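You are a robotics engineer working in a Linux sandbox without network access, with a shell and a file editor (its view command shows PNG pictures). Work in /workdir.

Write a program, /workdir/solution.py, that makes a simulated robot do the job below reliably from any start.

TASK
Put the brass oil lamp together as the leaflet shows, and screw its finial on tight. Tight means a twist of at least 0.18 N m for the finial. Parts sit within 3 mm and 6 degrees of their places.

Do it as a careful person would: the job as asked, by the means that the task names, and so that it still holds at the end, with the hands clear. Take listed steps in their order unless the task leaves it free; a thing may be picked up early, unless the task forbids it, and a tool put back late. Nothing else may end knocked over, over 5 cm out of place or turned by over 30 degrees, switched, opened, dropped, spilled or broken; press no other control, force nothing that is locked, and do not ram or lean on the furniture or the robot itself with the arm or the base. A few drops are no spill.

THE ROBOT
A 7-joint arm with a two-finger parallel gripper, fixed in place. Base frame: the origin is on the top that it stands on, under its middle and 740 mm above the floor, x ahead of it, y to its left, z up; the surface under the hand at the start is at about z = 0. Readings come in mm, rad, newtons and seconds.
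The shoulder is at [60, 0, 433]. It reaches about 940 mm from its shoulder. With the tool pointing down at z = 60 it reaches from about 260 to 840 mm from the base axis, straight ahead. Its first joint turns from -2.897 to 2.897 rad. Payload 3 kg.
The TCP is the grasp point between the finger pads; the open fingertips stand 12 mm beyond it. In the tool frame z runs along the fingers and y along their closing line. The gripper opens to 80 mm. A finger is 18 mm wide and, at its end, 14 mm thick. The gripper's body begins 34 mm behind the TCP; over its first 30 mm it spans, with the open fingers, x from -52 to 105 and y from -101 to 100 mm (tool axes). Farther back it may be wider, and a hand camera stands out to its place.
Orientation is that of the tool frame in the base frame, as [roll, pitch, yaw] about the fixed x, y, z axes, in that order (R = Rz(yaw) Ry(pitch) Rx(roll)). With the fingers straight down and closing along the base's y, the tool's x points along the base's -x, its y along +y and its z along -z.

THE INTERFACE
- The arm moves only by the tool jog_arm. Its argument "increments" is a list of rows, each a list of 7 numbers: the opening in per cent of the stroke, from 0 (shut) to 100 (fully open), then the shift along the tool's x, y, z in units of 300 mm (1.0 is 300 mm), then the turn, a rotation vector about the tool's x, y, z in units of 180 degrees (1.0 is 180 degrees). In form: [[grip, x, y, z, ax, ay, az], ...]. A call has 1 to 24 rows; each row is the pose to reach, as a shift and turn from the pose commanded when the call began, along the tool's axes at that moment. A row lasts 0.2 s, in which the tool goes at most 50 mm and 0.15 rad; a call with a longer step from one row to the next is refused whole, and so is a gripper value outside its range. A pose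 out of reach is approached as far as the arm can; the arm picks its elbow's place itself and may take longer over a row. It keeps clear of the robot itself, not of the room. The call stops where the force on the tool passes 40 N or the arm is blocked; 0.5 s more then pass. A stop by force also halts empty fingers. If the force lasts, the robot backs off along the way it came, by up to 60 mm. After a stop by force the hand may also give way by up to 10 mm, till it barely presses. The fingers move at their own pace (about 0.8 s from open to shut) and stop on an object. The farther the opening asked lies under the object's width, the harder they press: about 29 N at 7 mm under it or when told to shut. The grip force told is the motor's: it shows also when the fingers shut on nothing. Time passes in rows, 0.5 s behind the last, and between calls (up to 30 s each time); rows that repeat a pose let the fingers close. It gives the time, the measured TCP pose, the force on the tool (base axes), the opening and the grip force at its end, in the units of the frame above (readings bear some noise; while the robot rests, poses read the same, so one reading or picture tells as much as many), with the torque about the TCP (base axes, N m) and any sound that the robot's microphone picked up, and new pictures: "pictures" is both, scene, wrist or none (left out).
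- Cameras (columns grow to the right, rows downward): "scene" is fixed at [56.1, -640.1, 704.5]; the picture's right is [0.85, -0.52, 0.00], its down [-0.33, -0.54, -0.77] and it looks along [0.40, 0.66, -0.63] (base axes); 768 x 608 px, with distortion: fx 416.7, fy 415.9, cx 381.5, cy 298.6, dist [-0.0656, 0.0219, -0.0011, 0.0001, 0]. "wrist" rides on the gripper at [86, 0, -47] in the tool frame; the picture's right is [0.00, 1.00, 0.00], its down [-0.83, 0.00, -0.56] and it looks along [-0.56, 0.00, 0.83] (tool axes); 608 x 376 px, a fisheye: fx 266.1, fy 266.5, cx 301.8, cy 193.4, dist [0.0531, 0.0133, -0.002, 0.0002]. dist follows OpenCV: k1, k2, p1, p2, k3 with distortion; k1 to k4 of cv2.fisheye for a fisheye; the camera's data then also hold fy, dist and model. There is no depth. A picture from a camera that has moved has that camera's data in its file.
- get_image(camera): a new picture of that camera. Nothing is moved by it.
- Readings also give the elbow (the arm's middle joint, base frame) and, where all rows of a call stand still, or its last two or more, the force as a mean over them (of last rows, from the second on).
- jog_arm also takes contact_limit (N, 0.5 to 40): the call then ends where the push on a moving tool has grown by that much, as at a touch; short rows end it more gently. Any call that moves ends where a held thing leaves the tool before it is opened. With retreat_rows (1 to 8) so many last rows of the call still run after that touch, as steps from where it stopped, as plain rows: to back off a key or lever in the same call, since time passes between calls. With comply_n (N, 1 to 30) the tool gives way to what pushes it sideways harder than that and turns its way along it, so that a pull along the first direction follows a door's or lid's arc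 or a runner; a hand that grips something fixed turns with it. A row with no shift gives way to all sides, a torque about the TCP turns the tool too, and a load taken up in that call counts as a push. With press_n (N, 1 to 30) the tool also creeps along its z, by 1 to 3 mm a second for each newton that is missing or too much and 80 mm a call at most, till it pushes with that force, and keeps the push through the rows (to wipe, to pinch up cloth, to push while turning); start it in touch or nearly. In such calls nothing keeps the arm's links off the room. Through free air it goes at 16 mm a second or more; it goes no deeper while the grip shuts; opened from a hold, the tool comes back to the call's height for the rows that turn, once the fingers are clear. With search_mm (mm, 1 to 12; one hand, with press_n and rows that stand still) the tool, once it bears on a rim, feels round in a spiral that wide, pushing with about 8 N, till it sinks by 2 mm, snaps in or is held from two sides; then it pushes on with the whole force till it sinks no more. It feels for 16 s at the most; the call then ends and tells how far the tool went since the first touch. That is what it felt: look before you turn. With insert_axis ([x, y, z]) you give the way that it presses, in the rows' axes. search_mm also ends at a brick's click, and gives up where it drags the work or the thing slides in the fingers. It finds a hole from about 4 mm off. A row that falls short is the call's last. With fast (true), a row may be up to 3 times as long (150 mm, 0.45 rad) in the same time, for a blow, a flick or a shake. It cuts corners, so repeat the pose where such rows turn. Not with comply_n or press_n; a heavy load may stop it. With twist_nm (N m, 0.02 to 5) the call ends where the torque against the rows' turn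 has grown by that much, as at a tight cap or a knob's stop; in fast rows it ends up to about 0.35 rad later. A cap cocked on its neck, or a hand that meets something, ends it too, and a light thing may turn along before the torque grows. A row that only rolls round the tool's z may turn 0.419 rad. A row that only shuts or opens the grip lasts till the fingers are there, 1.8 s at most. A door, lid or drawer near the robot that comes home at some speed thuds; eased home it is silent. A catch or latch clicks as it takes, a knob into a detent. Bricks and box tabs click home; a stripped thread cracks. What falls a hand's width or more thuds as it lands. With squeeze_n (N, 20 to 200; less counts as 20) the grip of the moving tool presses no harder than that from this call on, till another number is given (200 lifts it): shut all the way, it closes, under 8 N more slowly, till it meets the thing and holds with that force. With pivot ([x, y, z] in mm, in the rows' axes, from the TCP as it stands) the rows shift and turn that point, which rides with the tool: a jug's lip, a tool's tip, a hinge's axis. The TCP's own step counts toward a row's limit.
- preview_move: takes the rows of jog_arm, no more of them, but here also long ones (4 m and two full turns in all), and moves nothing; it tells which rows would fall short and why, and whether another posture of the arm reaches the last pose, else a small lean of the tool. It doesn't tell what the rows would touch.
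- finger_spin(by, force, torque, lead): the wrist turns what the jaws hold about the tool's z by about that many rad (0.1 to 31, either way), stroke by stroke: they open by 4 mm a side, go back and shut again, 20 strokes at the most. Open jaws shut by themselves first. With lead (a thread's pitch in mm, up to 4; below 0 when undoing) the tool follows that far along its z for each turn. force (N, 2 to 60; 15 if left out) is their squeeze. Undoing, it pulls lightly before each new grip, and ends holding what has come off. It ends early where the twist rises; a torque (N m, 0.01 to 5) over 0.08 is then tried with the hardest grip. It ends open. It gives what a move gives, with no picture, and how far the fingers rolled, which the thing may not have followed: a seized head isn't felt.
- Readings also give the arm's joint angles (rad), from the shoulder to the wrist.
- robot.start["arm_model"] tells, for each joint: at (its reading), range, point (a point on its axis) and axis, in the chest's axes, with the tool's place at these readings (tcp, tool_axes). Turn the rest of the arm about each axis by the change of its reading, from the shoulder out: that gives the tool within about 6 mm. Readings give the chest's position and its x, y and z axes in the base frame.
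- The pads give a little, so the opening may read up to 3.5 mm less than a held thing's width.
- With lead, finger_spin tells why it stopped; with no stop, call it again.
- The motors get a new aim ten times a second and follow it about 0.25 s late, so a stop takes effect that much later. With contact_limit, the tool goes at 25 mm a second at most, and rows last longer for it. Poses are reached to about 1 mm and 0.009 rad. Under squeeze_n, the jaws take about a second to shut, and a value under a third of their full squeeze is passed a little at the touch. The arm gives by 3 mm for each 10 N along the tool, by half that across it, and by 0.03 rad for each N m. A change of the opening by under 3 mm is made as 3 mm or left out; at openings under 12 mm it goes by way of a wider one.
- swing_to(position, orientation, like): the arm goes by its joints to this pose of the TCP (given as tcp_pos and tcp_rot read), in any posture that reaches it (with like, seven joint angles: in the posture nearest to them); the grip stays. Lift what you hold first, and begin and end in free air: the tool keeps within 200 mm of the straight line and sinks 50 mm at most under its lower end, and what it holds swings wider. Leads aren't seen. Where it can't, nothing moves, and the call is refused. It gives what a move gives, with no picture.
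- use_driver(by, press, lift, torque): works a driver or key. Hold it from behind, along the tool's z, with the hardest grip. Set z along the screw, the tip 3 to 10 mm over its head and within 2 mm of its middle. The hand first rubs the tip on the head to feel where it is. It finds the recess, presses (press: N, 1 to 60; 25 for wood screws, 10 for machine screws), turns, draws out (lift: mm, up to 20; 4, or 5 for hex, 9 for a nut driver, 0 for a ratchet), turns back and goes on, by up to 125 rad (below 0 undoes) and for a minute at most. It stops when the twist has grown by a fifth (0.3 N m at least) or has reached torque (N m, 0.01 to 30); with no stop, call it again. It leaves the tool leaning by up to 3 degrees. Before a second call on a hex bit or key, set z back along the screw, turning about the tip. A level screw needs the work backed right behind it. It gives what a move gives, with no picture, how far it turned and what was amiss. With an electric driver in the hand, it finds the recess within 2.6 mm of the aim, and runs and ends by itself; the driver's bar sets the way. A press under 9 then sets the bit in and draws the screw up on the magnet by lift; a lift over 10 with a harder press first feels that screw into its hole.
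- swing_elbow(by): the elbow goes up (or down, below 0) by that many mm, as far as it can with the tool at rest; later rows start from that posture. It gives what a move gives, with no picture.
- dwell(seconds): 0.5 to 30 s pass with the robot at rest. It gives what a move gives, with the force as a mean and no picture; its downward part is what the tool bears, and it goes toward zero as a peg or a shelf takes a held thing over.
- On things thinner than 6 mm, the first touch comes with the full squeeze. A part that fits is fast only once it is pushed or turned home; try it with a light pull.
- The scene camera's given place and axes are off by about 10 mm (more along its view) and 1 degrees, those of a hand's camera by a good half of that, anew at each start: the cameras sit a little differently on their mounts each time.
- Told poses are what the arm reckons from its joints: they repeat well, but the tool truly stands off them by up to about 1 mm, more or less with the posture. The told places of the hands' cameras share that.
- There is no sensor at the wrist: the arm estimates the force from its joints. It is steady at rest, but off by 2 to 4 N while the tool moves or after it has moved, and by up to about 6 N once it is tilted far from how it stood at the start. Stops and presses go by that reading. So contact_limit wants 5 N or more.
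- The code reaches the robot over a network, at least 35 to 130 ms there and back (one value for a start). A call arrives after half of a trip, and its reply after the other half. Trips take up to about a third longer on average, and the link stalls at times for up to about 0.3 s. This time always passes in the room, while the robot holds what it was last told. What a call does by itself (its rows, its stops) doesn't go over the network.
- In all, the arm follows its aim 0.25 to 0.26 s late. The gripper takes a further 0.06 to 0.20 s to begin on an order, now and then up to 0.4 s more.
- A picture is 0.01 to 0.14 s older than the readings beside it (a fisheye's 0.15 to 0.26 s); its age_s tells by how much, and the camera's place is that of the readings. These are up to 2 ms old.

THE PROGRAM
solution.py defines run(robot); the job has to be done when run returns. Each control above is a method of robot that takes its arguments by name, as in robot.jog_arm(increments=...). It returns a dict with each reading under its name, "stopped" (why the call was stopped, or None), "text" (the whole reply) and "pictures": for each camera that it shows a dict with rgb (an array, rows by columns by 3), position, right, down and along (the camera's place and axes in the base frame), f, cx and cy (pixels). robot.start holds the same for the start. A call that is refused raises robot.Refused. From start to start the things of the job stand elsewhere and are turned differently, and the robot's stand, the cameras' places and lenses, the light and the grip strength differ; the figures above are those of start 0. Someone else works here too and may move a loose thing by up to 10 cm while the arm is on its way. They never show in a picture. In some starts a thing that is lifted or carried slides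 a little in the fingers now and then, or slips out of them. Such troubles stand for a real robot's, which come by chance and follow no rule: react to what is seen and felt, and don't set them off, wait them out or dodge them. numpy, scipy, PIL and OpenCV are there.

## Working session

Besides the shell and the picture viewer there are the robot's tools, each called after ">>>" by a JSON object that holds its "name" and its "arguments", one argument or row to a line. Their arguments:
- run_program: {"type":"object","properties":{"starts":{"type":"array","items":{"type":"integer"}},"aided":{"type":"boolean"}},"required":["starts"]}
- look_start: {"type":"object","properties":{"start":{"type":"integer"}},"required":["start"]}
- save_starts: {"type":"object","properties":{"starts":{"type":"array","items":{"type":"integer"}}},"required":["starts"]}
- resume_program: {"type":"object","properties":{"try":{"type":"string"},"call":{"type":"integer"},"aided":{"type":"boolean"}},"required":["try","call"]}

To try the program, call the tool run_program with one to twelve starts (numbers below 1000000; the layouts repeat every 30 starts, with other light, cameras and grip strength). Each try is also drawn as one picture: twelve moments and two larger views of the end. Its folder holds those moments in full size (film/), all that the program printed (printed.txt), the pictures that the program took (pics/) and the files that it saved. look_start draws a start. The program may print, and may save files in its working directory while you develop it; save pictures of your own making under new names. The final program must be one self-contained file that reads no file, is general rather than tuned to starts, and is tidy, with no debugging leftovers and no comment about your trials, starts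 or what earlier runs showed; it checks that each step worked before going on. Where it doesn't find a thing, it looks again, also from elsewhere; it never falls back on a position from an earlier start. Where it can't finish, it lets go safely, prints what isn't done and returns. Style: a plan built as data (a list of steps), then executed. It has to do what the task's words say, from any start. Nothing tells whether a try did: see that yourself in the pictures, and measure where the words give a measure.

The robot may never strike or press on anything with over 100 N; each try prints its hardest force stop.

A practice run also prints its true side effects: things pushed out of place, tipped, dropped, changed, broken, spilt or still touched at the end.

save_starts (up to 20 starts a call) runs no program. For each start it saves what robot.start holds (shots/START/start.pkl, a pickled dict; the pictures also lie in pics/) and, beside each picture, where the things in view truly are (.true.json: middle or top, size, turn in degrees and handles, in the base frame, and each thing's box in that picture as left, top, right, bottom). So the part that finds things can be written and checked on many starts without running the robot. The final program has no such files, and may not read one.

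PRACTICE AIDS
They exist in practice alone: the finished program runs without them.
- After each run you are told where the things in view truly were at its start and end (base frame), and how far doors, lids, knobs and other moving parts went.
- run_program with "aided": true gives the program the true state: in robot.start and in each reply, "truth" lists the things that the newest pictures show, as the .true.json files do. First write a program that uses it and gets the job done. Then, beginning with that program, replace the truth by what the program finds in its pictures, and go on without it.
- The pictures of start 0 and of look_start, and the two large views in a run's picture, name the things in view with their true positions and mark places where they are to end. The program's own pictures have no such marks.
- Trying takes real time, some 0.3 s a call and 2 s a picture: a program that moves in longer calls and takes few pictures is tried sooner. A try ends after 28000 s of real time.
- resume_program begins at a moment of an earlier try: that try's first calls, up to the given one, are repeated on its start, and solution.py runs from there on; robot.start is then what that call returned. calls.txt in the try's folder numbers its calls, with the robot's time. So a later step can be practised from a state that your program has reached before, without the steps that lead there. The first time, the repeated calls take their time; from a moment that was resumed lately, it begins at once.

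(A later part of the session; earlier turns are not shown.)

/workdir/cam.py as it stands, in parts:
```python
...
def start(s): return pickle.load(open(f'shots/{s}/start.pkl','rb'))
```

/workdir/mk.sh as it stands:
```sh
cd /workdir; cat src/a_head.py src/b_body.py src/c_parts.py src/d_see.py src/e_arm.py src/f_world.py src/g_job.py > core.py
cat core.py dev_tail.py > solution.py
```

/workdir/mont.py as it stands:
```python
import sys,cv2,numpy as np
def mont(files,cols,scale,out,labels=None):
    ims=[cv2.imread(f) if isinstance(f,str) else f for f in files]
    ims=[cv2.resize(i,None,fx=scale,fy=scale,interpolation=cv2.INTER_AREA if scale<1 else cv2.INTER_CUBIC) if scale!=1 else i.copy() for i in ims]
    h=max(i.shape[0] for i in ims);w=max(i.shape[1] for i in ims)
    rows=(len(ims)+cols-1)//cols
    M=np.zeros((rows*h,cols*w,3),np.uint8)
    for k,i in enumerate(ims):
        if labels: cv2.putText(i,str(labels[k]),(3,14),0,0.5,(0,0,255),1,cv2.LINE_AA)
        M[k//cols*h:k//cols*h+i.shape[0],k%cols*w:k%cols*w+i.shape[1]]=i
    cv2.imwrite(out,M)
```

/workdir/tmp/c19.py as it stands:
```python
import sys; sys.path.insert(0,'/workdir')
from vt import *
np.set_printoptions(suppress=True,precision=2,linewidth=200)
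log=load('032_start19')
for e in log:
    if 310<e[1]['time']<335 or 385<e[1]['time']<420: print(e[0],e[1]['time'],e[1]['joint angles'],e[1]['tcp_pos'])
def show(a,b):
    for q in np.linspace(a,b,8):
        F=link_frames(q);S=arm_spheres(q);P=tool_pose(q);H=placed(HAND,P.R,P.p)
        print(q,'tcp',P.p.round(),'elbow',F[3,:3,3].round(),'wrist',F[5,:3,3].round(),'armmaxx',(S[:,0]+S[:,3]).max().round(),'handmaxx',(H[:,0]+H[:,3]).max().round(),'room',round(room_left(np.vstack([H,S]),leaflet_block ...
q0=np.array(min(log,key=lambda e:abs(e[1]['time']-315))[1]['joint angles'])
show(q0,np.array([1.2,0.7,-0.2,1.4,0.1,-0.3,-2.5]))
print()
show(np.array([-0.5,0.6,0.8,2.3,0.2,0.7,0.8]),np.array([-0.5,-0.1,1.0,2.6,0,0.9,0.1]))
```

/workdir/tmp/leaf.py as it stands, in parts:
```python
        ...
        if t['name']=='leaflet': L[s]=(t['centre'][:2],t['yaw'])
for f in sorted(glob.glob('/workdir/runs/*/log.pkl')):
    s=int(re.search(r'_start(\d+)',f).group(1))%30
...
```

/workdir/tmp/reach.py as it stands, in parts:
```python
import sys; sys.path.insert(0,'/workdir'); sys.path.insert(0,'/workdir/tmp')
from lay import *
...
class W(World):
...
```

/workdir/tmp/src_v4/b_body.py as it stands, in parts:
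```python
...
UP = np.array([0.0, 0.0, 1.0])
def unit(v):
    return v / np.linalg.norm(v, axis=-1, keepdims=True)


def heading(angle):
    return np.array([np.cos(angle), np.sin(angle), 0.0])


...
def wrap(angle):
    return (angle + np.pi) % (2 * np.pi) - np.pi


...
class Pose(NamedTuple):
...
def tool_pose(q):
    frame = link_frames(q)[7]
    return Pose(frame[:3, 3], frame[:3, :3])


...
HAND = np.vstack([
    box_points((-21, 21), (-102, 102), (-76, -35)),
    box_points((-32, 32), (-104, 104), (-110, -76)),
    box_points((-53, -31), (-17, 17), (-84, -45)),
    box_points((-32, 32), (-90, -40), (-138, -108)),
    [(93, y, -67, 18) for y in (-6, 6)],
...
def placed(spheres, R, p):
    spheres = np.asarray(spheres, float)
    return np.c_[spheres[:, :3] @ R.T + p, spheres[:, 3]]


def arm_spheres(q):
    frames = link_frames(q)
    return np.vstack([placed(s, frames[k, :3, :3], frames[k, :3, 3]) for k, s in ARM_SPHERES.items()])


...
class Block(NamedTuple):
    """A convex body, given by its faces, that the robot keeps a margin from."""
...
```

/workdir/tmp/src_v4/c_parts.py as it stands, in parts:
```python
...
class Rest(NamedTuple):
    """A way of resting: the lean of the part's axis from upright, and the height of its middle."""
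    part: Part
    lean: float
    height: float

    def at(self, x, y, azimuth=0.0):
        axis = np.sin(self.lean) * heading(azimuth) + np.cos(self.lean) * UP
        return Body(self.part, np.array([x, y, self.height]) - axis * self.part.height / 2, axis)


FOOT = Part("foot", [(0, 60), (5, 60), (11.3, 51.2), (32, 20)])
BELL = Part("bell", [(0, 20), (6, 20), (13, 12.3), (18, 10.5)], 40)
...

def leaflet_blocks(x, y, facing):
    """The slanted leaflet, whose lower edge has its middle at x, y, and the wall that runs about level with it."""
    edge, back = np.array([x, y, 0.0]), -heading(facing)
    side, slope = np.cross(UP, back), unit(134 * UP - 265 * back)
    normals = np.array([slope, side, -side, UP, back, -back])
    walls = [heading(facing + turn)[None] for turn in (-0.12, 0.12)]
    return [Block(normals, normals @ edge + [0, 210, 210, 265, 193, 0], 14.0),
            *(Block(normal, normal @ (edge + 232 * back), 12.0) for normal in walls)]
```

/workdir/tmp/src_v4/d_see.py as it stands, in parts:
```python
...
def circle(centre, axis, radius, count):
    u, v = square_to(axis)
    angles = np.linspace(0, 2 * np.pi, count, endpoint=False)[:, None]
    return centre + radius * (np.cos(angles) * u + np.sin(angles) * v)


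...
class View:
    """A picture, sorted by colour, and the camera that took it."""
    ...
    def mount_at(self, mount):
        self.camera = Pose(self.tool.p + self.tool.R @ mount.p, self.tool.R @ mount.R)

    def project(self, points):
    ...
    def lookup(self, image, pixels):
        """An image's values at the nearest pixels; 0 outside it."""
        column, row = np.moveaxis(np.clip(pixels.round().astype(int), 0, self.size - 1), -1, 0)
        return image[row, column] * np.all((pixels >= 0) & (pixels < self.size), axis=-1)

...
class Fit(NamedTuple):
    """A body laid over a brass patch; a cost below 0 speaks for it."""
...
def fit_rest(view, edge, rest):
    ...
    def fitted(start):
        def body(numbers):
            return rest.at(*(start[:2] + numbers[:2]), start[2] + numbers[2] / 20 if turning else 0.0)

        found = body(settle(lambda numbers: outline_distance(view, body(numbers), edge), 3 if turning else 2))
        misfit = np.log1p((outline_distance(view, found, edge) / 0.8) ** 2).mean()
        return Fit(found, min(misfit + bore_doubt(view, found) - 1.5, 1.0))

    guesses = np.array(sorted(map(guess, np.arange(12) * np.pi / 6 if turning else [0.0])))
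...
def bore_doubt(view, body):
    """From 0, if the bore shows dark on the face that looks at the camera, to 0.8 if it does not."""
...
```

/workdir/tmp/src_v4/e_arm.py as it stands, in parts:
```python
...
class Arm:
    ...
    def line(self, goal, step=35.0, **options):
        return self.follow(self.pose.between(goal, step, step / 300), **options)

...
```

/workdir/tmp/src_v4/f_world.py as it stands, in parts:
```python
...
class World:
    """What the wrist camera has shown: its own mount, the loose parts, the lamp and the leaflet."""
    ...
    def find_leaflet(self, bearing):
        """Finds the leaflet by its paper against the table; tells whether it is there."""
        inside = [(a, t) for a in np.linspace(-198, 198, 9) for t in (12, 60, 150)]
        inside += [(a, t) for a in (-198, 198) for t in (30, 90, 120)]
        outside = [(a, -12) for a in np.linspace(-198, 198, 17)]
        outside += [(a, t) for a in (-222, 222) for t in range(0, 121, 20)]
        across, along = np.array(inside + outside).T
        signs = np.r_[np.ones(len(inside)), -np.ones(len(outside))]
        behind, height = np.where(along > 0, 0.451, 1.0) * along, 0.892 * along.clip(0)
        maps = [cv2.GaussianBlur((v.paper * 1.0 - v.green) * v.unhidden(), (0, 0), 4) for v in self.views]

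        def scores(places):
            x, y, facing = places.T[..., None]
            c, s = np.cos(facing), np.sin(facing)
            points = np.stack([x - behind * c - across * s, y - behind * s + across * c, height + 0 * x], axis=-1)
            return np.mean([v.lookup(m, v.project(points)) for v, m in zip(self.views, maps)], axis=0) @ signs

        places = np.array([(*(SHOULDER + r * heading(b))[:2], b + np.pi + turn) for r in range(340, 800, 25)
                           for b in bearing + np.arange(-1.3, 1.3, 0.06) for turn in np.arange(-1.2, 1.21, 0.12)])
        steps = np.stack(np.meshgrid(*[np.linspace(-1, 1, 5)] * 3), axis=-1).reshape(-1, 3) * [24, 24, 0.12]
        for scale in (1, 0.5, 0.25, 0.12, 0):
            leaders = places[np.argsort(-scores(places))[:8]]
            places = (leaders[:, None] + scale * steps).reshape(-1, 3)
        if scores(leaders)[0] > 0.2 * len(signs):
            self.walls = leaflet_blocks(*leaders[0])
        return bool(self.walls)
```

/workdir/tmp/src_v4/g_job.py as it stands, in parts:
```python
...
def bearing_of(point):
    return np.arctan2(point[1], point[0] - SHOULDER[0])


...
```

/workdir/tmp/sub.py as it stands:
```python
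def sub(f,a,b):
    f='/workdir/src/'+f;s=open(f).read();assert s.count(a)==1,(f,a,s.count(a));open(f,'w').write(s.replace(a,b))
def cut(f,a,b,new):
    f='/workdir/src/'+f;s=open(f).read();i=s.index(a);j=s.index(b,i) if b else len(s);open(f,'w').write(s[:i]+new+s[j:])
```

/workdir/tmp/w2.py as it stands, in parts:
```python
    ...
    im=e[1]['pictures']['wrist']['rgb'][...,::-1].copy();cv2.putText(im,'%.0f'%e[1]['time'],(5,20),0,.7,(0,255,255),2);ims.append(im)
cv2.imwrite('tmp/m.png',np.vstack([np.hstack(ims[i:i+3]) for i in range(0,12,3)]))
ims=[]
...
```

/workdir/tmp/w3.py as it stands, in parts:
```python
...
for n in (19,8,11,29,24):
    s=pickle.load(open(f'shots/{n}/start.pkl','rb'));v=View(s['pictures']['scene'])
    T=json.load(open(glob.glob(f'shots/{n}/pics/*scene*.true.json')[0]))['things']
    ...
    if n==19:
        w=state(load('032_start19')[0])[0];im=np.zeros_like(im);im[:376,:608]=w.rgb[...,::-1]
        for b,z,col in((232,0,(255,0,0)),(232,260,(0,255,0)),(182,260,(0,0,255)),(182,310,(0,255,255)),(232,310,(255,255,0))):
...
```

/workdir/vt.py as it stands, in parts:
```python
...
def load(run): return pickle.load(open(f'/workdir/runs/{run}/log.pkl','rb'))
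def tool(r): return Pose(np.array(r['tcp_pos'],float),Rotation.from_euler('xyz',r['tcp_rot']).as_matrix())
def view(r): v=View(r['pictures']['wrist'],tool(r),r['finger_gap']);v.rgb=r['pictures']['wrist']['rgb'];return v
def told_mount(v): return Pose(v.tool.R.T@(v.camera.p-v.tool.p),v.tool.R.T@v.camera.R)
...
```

```bash
cd /workdir; cat tmp/reach.py | head -40; cat > tmp/e1.py <<'E'
import sys; sys.path.insert(0,'/workdir/tmp')
from sub import *
cut('c_parts.py','def leaflet_blocks(',None,'''def leaflet_block(x, y, facing):
    """The slanted leaflet, whose lower edge has its middle at x, y."""
    back = -heading(facing)
    side, slope = np.cross(UP, back), unit(134 * UP - 265 * back)
    normals = np.array([slope, side, -side, UP, back, -back])
    return Block(normals, normals @ [x, y, 0] + [0, 210, 210, 265, 193, 0], 14.0)


def wall_blocks(x, y, facing):
    """The wall through x, y, and the window frame that stands out of it."""
    normals = np.array([heading(facing), -UP])
    return [Block(normals[:1], normals[:1] @ [x, y, 0], 14.0), Block(normals, normals @ [x, y, 285] + [45, 0], 10.0)]
''')
sub('f_world.py','''            self.walls = leaflet_blocks(*leaders[0])
        return bool(self.walls)
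''','''            self.walls = [leaflet_block(*leaders[0]), *wall_blocks(*self.table_edge(*leaders[0]))]
        return bool(self.walls)

    def table_edge(self, x, y, facing):
        """A point on the table's edge behind the leaflet, and the way that the wall there faces."""
        masks = [(view, view.green * 1.0, view.unhidden()) for view in self.views]

        def score(line):
            ahead = heading(line[2])
            points = np.r_[line[:2], 0] + np.linspace(-600, 600, 61)[:, None] * np.cross(UP, ahead)
            total = 0.0
            for view, green, unhidden in masks:
                pixels = view.project(points + np.array([4, 12, -4, -12])[:, None, None] * ahead)
                total += [1, 1, -1, -1] @ view.lookup(green, pixels) @ view.lookup(unhidden, pixels).all(axis=0)
            return total

        lines = [(*([x, y, 0] - distance * heading(facing))[:2], facing + turn)
                 for distance in range(195, 300, 5) for turn in sorted(np.linspace(-0.15, 0.15, 21), key=abs)]
        return max(lines, key=score)
''')
sub('d_see.py','''        return Fit(found, min(misfit + bore_doubt(view, found) - 1.5, 1.0))
''','''        return Fit(found, min(misfit + bore_doubt(view, found) + rest.doubt - 1.5, 1.0))
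''')
sub('c_parts.py','''    height: float

    def at(''','''    height: float

    @property
    def doubt(self):
        """What speaks against this rest unseen: a flat part seldom turns over, and looks much the same if it has."""
        return 0.3 * (self.lean > 3 and self.part.radius > 1.5 * self.part.height)

    def at(''')
E
python3 tmp/e1.py; sh mk.sh; cat > tmp/w4.py <<'E'
import sys,json,glob,time; sys.path.insert(0,'/workdir'); sys.path.insert(0,'/workdir/tmp')
from vt import *
np.set_printoptions(suppress=True,precision=2,linewidth=200)
R={}
for f in sorted(glob.glob('runs/*/log.pkl')):
    r=f.split('/')[1]
    if r>'019': R[int(r.split('start')[1])]=r
tiles=[];W={}
for n,r in sorted(R.items()):
    log=load(r);c=[e for e in log if e[0].startswith('survey')]
    if not c: print(n,'no',log[0][0]);continue
    w=World.__new__(World);w.walls=[];w.views=[]
    m=Pose(*[e for e in log if not e[0].startswith('survey')][0][2]['mount'])
    for e in c: v=view(e[1]);v.mount_at(m);w.views.append(v)
    te=w.table_edge;got={}
    def f(*a):
        t=time.time();o=te(*a);got.update(a=a,o=o,t=time.time()-t);return o
    w.table_edge=f
    b=np.mean([bearing_of(v.tool.p) for v in w.views[:3]]);w.find_leaflet(b)
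    a,o=got['a'],got['o'];W[n]=o
    print(n,np.array(a),'dist %.0f turn %.3f facing %.1f'%(np.hypot(a[0]-o[0],a[1]-o[1]),o[2]-a[2],np.degrees(wrap(o[2]))),'%.1fs'%got['t'],flush=True)
    P=np.r_[o[:2],0]+np.linspace(-600,600,61)[:,None]*np.cross(UP,heading(o[2]))
    v=max(w.views,key=lambda v:v.lookup(v.unhidden(),v.project(P)).sum());im=v.rgb[...,::-1].copy()
    for p in v.project(P): cv2.circle(im,tuple(int(k) for k in p),2,(0,0,255),-1)
    cv2.putText(im,str(n),(5,40),0,1.4,(0,255,255),2);tiles.append(cv2.resize(im,None,fx=.5,fy=.5,interpolation=cv2.INTER_AREA))
tiles+=[0*tiles[0]]*(-len(tiles)%5)
cv2.imwrite('tmp/m.png',np.vstack([np.hstack(tiles[i:i+5]) for i in range(0,len(tiles),5)]));pickle.dump(W,open('tmp/walls.pkl','wb'))
E
OMP_NUM_THREADS=1 timeout 560 python3 tmp/w4.py
```

```text
import sys; sys.path.insert(0,'/workdir'); sys.path.insert(0,'/workdir/tmp')
from lay import *
import core
LEAF=pickle.load(open('/workdir/tmp/leaf.pkl','rb'))
class W(World):
    def __init__(s,B,leaf):
        s.things=[];s.named={};s.stacked=[];s.walls=[];s.views=[];s.rests={}
        s.lamp=B[FOOT].base
        s.mount=Pose(np.array([86,0,-47.]),np.array([[0,1,0],[-.83,0,-.56],[-.56,0,.83]]).T)
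        for p,b in B.items():
            if p is FOOT: continue
            t=Thing();t.body=b;s.things.append(t);s.named[p]=t
        if leaf:
            c,yaw=leaf;facing=np.radians(yaw)-np.pi/2
            e=np.array([*c,0])+96.5*heading(facing)
            s.walls=leaflet_blocks(e[0],e[1],facing)
def world(s): return W(bodies(s)[0],LEAF.get(s%30))
Q0=np.array([0,0.2,0,2.3,0,0.6,0])
if __name__=='__main__':
  for s in map(int,sys.argv[1:]):
    w=world(s);out=[]
    for p in STACK+[FINIAL]:
        b=w.named[p].body;hand=hand_spheres(opening_for(p));obs=w.obstacles(p)
        t=stations(approaches(threading_grips(b)),hand,obs,Q0) if p is not FINIAL else []
        m=stations(approaches(moving_grips(b)),hand,obs,Q0) if len(t)<6 else None
        out.append('%s:%d%s'%(p.name[:2],len(t),'' if m is None else '/%d'%len(m)))
        w.remove(p);w.stacked.append(p)
    print(s,'leaf' if w.walls else '    ',' '.join(out),flush=True)
0 [616.3  -22.74   2.38] dist 245 turn -0.015 facing 135.8 0.2s
1 [421.6  363.02   4.62] dist 235 turn 0.090 facing -90.2 0.3s
2 [438.63 339.     3.09] dist 255 turn 0.060 facing -179.6 0.3s
3 [-145.83 -433.18    0.81] dist 230 turn -0.030 facing 44.7 0.2s
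4 [ 300.83 -447.86    1.59] dist 235 turn -0.015 facing 90.3 0.2s
5 [335.38 362.02   4.66] dist 230 turn 0.060 facing -89.6 0.2s
6 [574.67 -95.51   2.38] dist 215 turn -0.030 facing 134.8 0.3sTraceback (most recent call last):
  File "/workdir/tmp/w4.py", line 13, in <module>
    m=Pose(*[e for e in log if not e[0].startswith('survey')][0][2]['mount'])
            ~~~~~~~~~~~~~~~~~~~~~~~~~~~~~~~~~~~~~~~~~~~~~~~~~~~~^^^
IndexError: tuple index out of range
```

View /workdir/tmp/m.png

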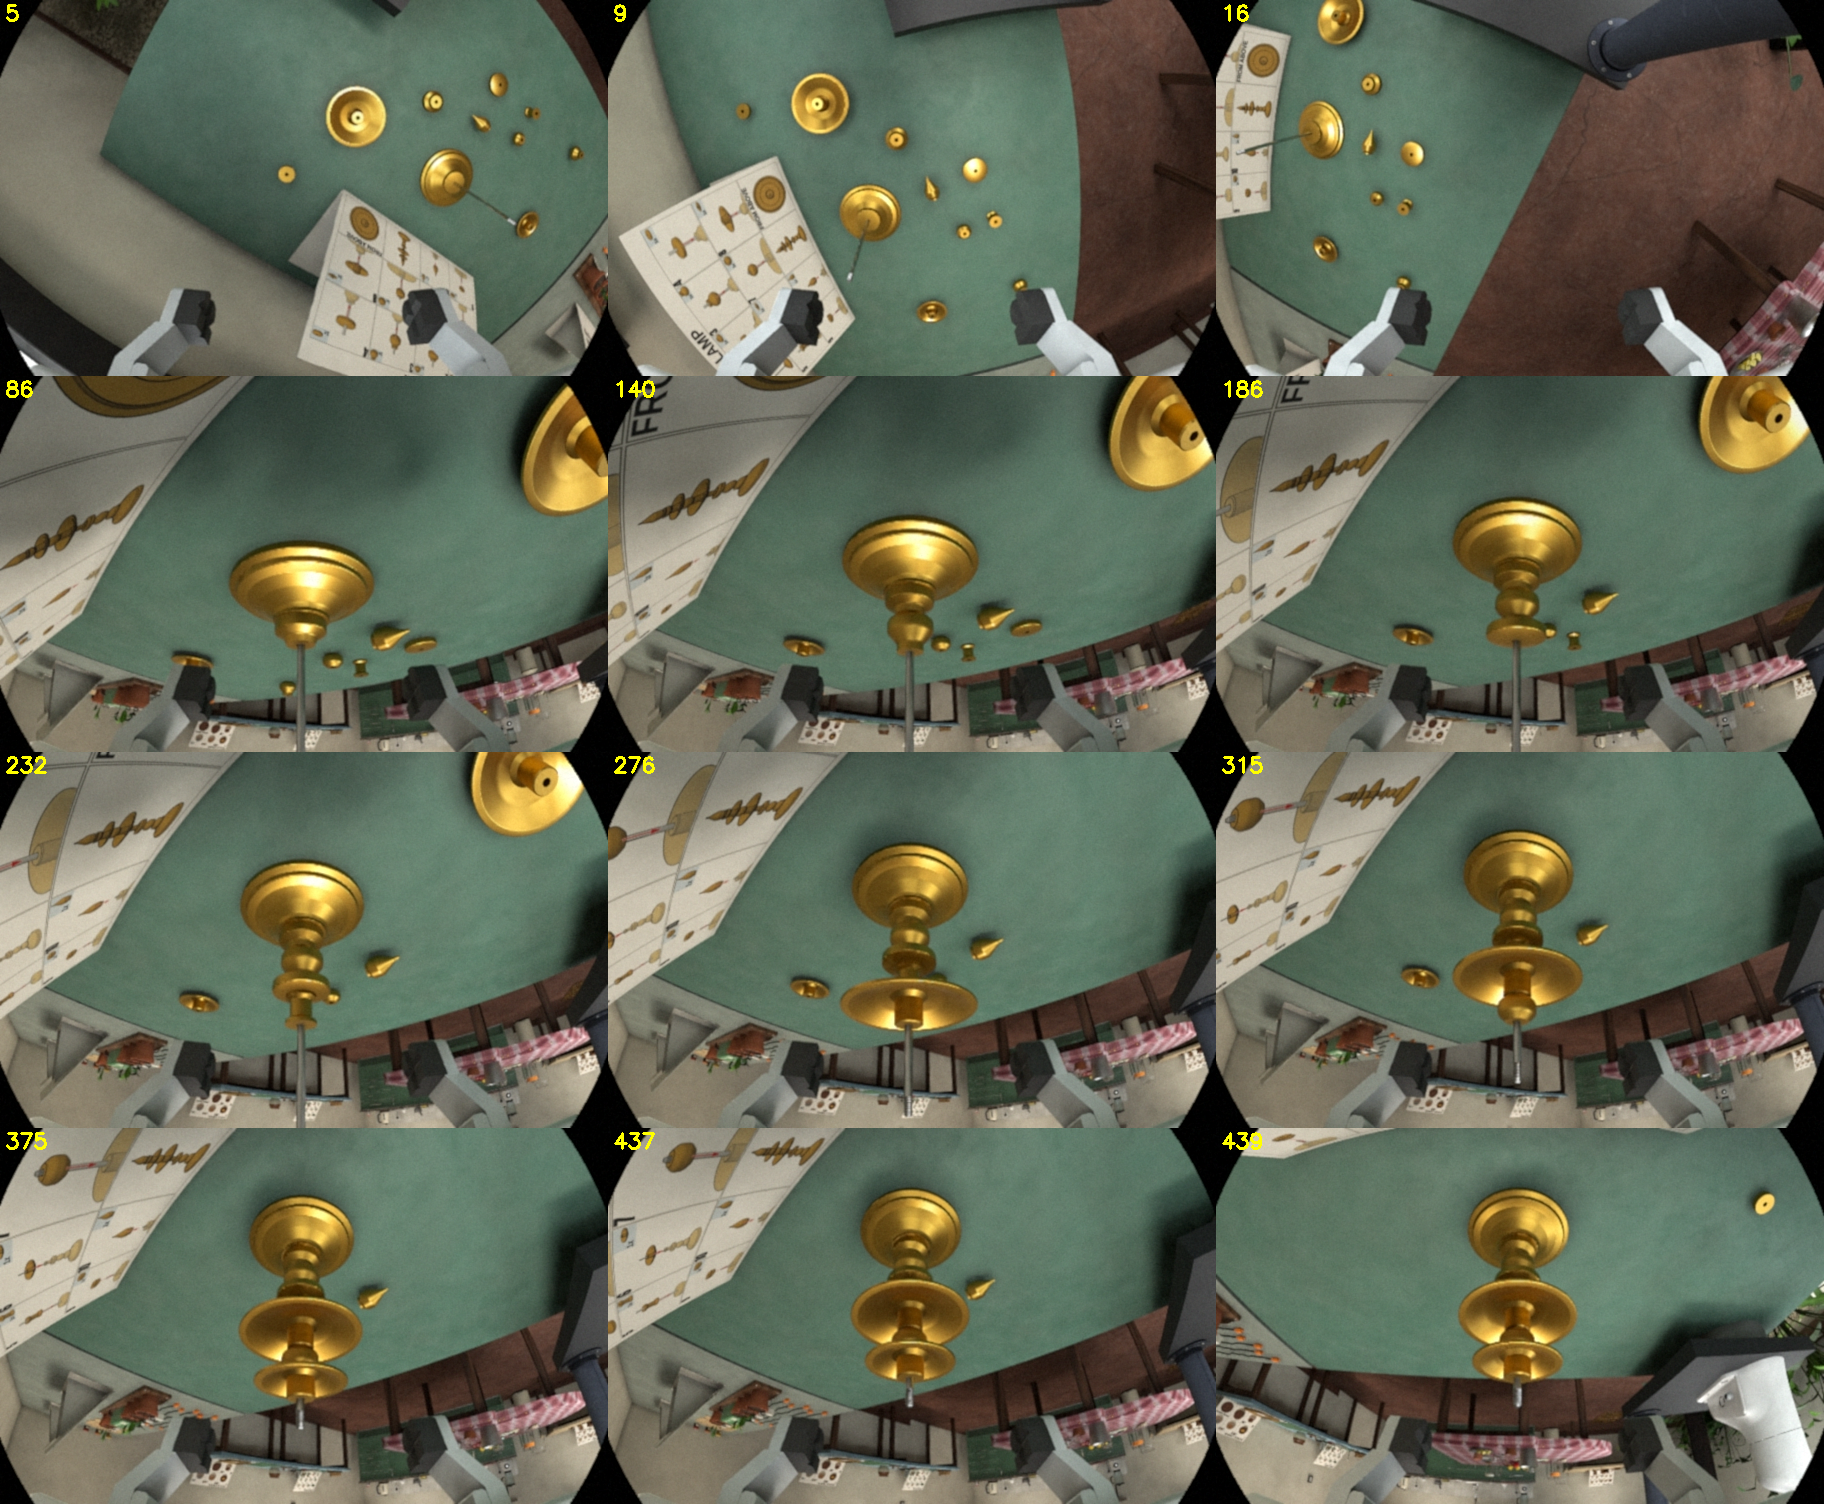

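```bash
cd /workdir; sed -i "s/^    m=Pose(\*\[e for e in log.*/    m=Pose(*log[-1][2]['mount']) if len(log[-1])>2 else told_mount(view(c[0][1]))/" tmp/w4.py; OMP_NUM_THREADS=1 timeout 570 python3 tmp/w4.py && cp tmp/m.png tmp/m3.png
```

```text
0 [610.55 -27.7    2.37] dist 245 turn -0.015 facing 134.9 0.2s
1 [418.48 363.02   4.64] dist 235 turn 0.075 facing -89.8 0.2s
2 [437.62 339.2    3.07] dist 255 turn 0.075 facing -179.6 0.3s
3 [-148.95 -430.06    0.81] dist 235 turn -0.030 facing 44.7 0.3s
4 [ 301.95 -450.3     1.6 ] dist 240 turn -0.030 facing 89.9 0.2s
5 [340.54 359.09   4.67] dist 235 turn 0.045 facing -90.0 0.2s
6 [580.67 -89.51   2.4 ] dist 220 turn -0.045 facing 134.8 0.2s
7 [ 484.9  -155.43    2.33] dist 240 turn 0.030 facing 135.3 0.2s
8 [654.86  60.09   2.35] dist 220 turn 0.000 facing 134.4 0.2s
9 [448.57 256.3    3.25] dist 250 turn -0.105 facing -179.7 0.2s
10 [502.12  -8.31   2.45] dist 235 turn -0.090 facing 135.1 0.2s
11 [ 501.66 -153.56    2.45] dist 230 turn -0.090 facing 135.1 0.2s
12 [608.54 -13.6    2.32] dist 255 turn 0.030 facing 134.8 0.2sTraceback (most recent call last):
  File "/workdir/tmp/w4.py", line 10, in <module>
    log=load(r);c=[e for e in log if e[0].startswith('survey')]
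                                     ^^^^^^^^^^^^^^^
AttributeError: 'numpy.ndarray' object has no attribute 'startswith'
```

```bash
cd /workdir; sed -i "s/c=\[e for e in log if e\[0\].startswith('survey')\]/c=[e for e in log if str(e[0]).startswith('survey')]/; s/if not c: print(n,'no',log\[0\]\[0\])/if not c: print(n,'no')/" tmp/w4.py; OMP_NUM_THREADS=1 timeout 570 python3 tmp/w4.py | tail -18 && cp tmp/m.png tmp/m3.png
```

```text
12 [608.54 -13.6    2.32] dist 255 turn 0.030 facing 134.8 0.2s
13 no
14 [705.99  44.27   2.3 ] dist 225 turn 0.060 facing 135.0 0.2s
15 [661.3   42.69   2.42] dist 255 turn -0.060 facing 135.3 0.3s
16 [533.01  87.79   2.34] dist 225 turn 0.030 facing 135.7 0.3s
17 [ 489.87 -169.43    2.4 ] dist 225 turn -0.045 facing 135.1 0.2s
18 [489.88 169.4    2.35] dist 215 turn 0.015 facing 135.3 0.3s
19 [411.49 536.97   3.18] dist 230 turn -0.030 facing -179.8 0.3s
20 [645.51  -4.95   2.45] dist 230 turn -0.090 facing 135.4 0.3s
21 [576.55 -91.02   2.4 ] dist 220 turn -0.045 facing 134.9 0.3s
22 [365.01 332.07   3.12] dist 230 turn 0.015 facing 179.9 0.2s
23 [574.88 -31.04   2.41] dist 265 turn -0.060 facing 134.7 0.3s
24 [410.4  358.78   3.1 ] dist 235 turn 0.045 facing -179.6 0.3s
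25 [ 483.7  -170.31    2.3 ] dist 230 turn 0.060 facing 135.3 0.3s
26 [459.09 323.85   3.05] dist 235 turn 0.090 facing 179.9 0.2s
27 [551.83 -84.9    2.39] dist 245 turn -0.030 facing 135.2 0.2s
28 [636.44  59.19   2.34] dist 235 turn 0.015 facing 134.8 0.2s
29 [570.22  -4.54   2.44] dist 235 turn -0.090 facing 134.9 0.5s
```

View /workdir/tmp/m3.png

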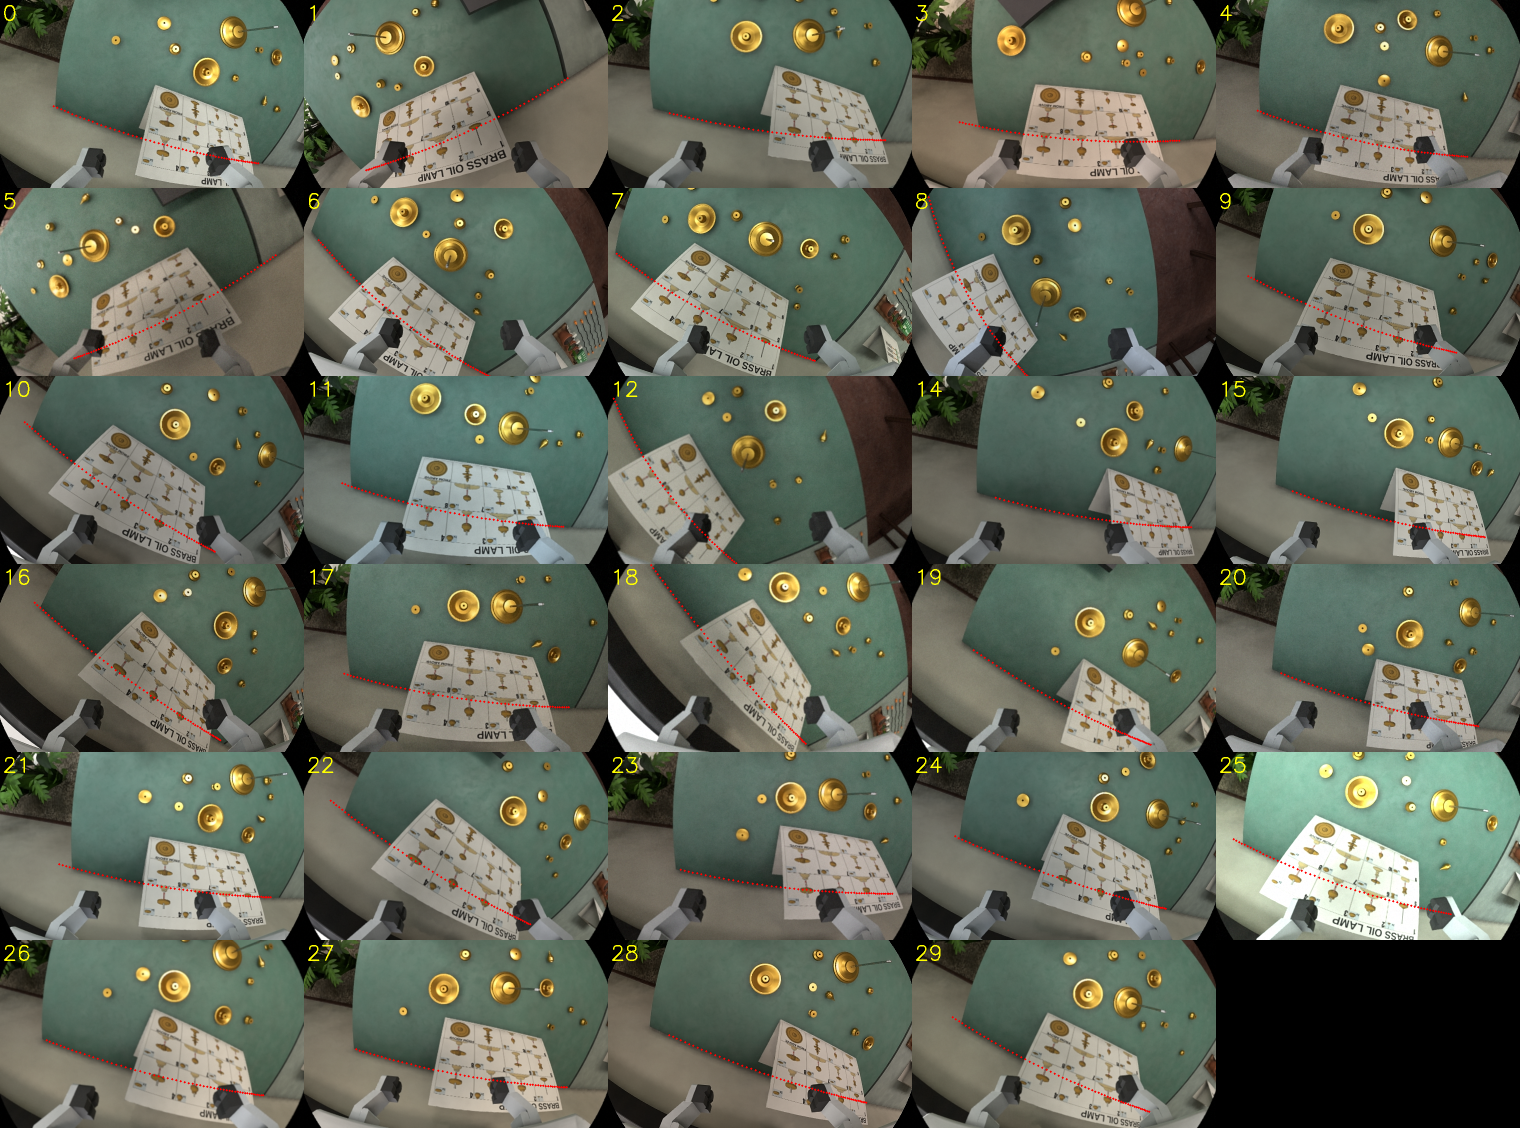

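```bash
cd /workdir; cat > tmp/w5.py <<'E'
import sys,json,glob,time; sys.path.insert(0,'/workdir'); sys.path.insert(0,'/workdir/tmp')
from vt import *
W=pickle.load(open('tmp/walls.pkl','rb'));tiles=[]
def tile(v,n):
    x,y,f=W[n];a=heading(f);s=np.cross(UP,a);o=np.array([x,y,0])
    u,z=np.meshgrid(np.arange(-300,900,3.),np.arange(600,-30,-3.))
    P=o+u[...,None]*s+z[...,None]*UP
    im=cv2.remap(v.rgb,v.project(P).astype(np.float32),None,1)[...,::-1].copy()
    im=(255*(im/255.)**.5).astype(np.uint8)
    for k in range(0,600,100): cv2.line(im,(0,(600-k)//3),(400,(600-k)//3),(0,0,255),1) 
    cv2.putText(im,'%d d%.0f z%.0f'%(n,(v.camera.p-o)@a,v.camera.p[2]),(5,20),0,.6,(0,255,255),2);tiles.append(im)
for n in (19,8,11,29,24,7,2,3):
    tile(View(pickle.load(open(f'shots/{n}/start.pkl','rb'))['pictures']['scene']),n)
for r,n in (('032_start19',19),('030_start18',18),('032_start16',16),('027_start22',22)):
    log=load(r);v=view(log[0][1]);v.mount_at(Pose(*log[-1][2]['mount']));tile(v,n)
cv2.imwrite('tmp/m.png',np.vstack([np.hstack(tiles[i:i+4]) for i in range(0,len(tiles),4)]))
E
python3 tmp/w5.py
```

```text
(no output)
```

View /workdir/tmp/m.png

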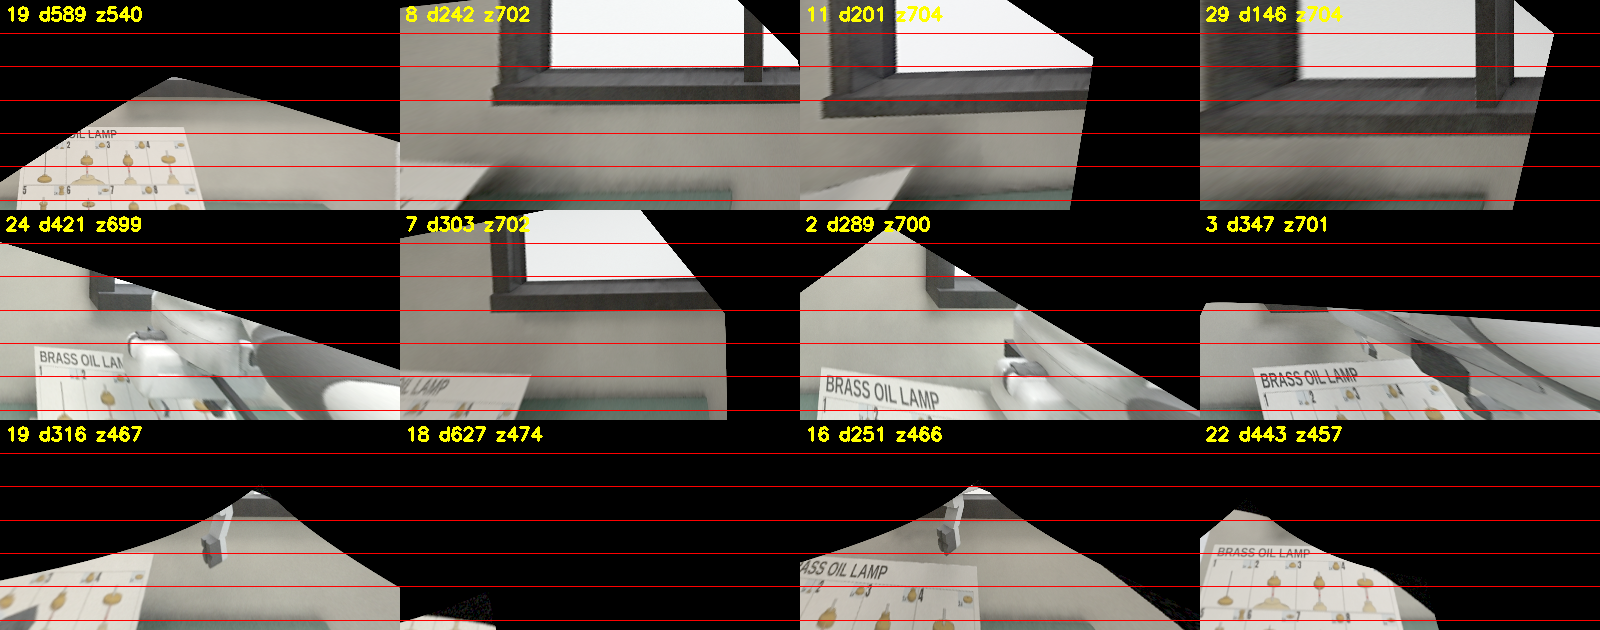

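```bash
cd /workdir; cat >> tmp/c19.py <<'E'
print('----')
def far(q):
    P=tool_pose(q);H=np.vstack([placed(HAND,P.R,P.p),arm_spheres(q)]);k=np.argmax(H[:,0]+H[:,3]);hi=H[H[:,2]+H[:,3]>325];j=np.argmax(hi[:,0]+hi[:,3])
    print(q,'tcp',P.p.round(),'far',H[k].round(),'far over 325',hi[j].round(),'z',P.R[:,2],'x',P.R[:,0])
a=np.array([-0.483, 0.677, 0.77, 2.337, 0.302, 0.654, 0.843]);b=np.array([-0.5,-0.1,1.0,2.6,0,0.9,0.1])
for q in np.linspace(a,b,9): far(q)
E
sed -i 's/leaflet_blocks(415,545,np.pi+0.017)/[leaflet_block(415,545,np.pi+0.017)]/' tmp/c19.py; python3 tmp/c19.py | sed -n '/----/,$p'; sed -n 185,202p runs/032_start19/calls.txt;  sed -n 155,166p runs/032_start19/calls.txt; grep -c swing runs/032_start19/calls.txt; awk '{if($4=="swing_to") printf "%.1f ", $2-p; p=$2}' runs/032_start19/calls.txt
```

```text
----
[-0.48  0.68  0.77  2.34  0.3   0.65  0.84] tcp [452. 229. 136.] far [550. 114. 309.  47.] far over 325 [550. 114. 309.  47.] z [-0.43  0.5  -0.75] x [-0.48  0.58  0.66]
[-0.49  0.58  0.8   2.37  0.26  0.68  0.75] tcp [448. 227. 159.] far [545. 127. 342.  47.] far over 325 [545. 127. 342.  47.] z [-0.42  0.44 -0.79] x [-0.63  0.49  0.6 ]
[-0.49  0.48  0.83  2.4   0.23  0.72  0.66] tcp [442. 223. 180.] far [537. 140. 372.  47.] far over 325 [537. 140. 372.  47.] z [-0.41  0.36 -0.84] x [-0.75  0.39  0.54]
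[-0.49  0.39  0.86  2.44  0.19  0.75  0.56] tcp [435. 217. 197.] far [526. 153. 399.  47.] far over 325 [526. 153. 399.  47.] z [-0.4   0.28 -0.87] x [-0.84  0.27  0.47]
[-0.49  0.29  0.89  2.47  0.15  0.78  0.47] tcp [427. 210. 213.] far [513. 167. 422.  47.] far over 325 [513. 167. 422.  47.] z [-0.37  0.19 -0.91] x [-0.9   0.15  0.4 ]
[-0.49  0.19  0.91  2.5   0.11  0.81  0.38] tcp [418. 202. 226.] far [497. 180. 441.  47.] far over 325 [497. 180. 441.  47.] z [-0.34  0.1  -0.93] x [-0.94  0.02  0.35]
[-0.5   0.09  0.94  2.53  0.08  0.84  0.29] tcp [409. 191. 238.] far [480. 192. 457.  47.] far over 325 [480. 192. 457.  47.] z [-0.31 -0.   -0.95] x [-0.95 -0.11  0.31]
[-0.5  -0.    0.97  2.57  0.04  0.87  0.19] tcp [401. 178. 248.] far [463. 203. 469.  47.] far over 325 [463. 203. 469.  47.] z [-0.27 -0.11 -0.96] x [-0.93 -0.23  0.29]
[-0.5 -0.1  1.   2.6  0.   0.9  0.1] tcp [393. 164. 258.] far [445. 213. 477.  47.] far over 325 [445. 213. 477.  47.] z [-0.22 -0.21 -0.95] x [-0.89 -0.34  0.29]
185 375.1 s jog_arm
186 377.1 s jog_arm
187 382.6 s swing_to
188 384.5 s swing_to
189 384.6 s preview_move
190 386.2 s jog_arm
191 388.1 s jog_arm
192 388.9 s jog_arm
193 391.5 s jog_arm
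194 392.6 s jog_arm
195 393.4 s jog_arm
196 396.3 s jog_arm
197 398.1 s swing_to
198 401.7 s swing_to
199 401.8 s preview_move
200 403.3 s jog_arm
201 405.5 s jog_arm
202 408.1 s jog_arm
155 310.1 s jog_arm
156 311.5 s jog_arm
157 314.3 s swing_to
158 315.1 s jog_arm
159 317.7 s jog_arm
160 326.1 s swing_to
161 327.1 s jog_arm
162 334.3 s swing_to
163 339.2 s swing_to
164 340.5 s swing_to
165 340.6 s preview_move
166 341.4 s jog_arm
68
2.5 3.1 3.5 2.4 8.5 3.3 3.1 2.2 1.9 1.9 3.0 1.6 8.3 3.4 3.2 2.3 2.0 1.4 2.2 3.3 2.2 3.1 1.3 2.5 4.1 1.8 3.7 1.3 2.7 1.9 1.9 1.9 2.8 1.9 3.4 2.1 2.8 8.4 7.2 4.9 1.3 3.2 0.9 4.1 5.5 1.9 1.8 3.6 1.7 1.8 0.8 1.6 2.7 1.7 3.9 2.2 2.5 4.4 8.0 1.7 3.8 2.8 4.2 2.7 2.3 3.0 2.1 5.3 
```

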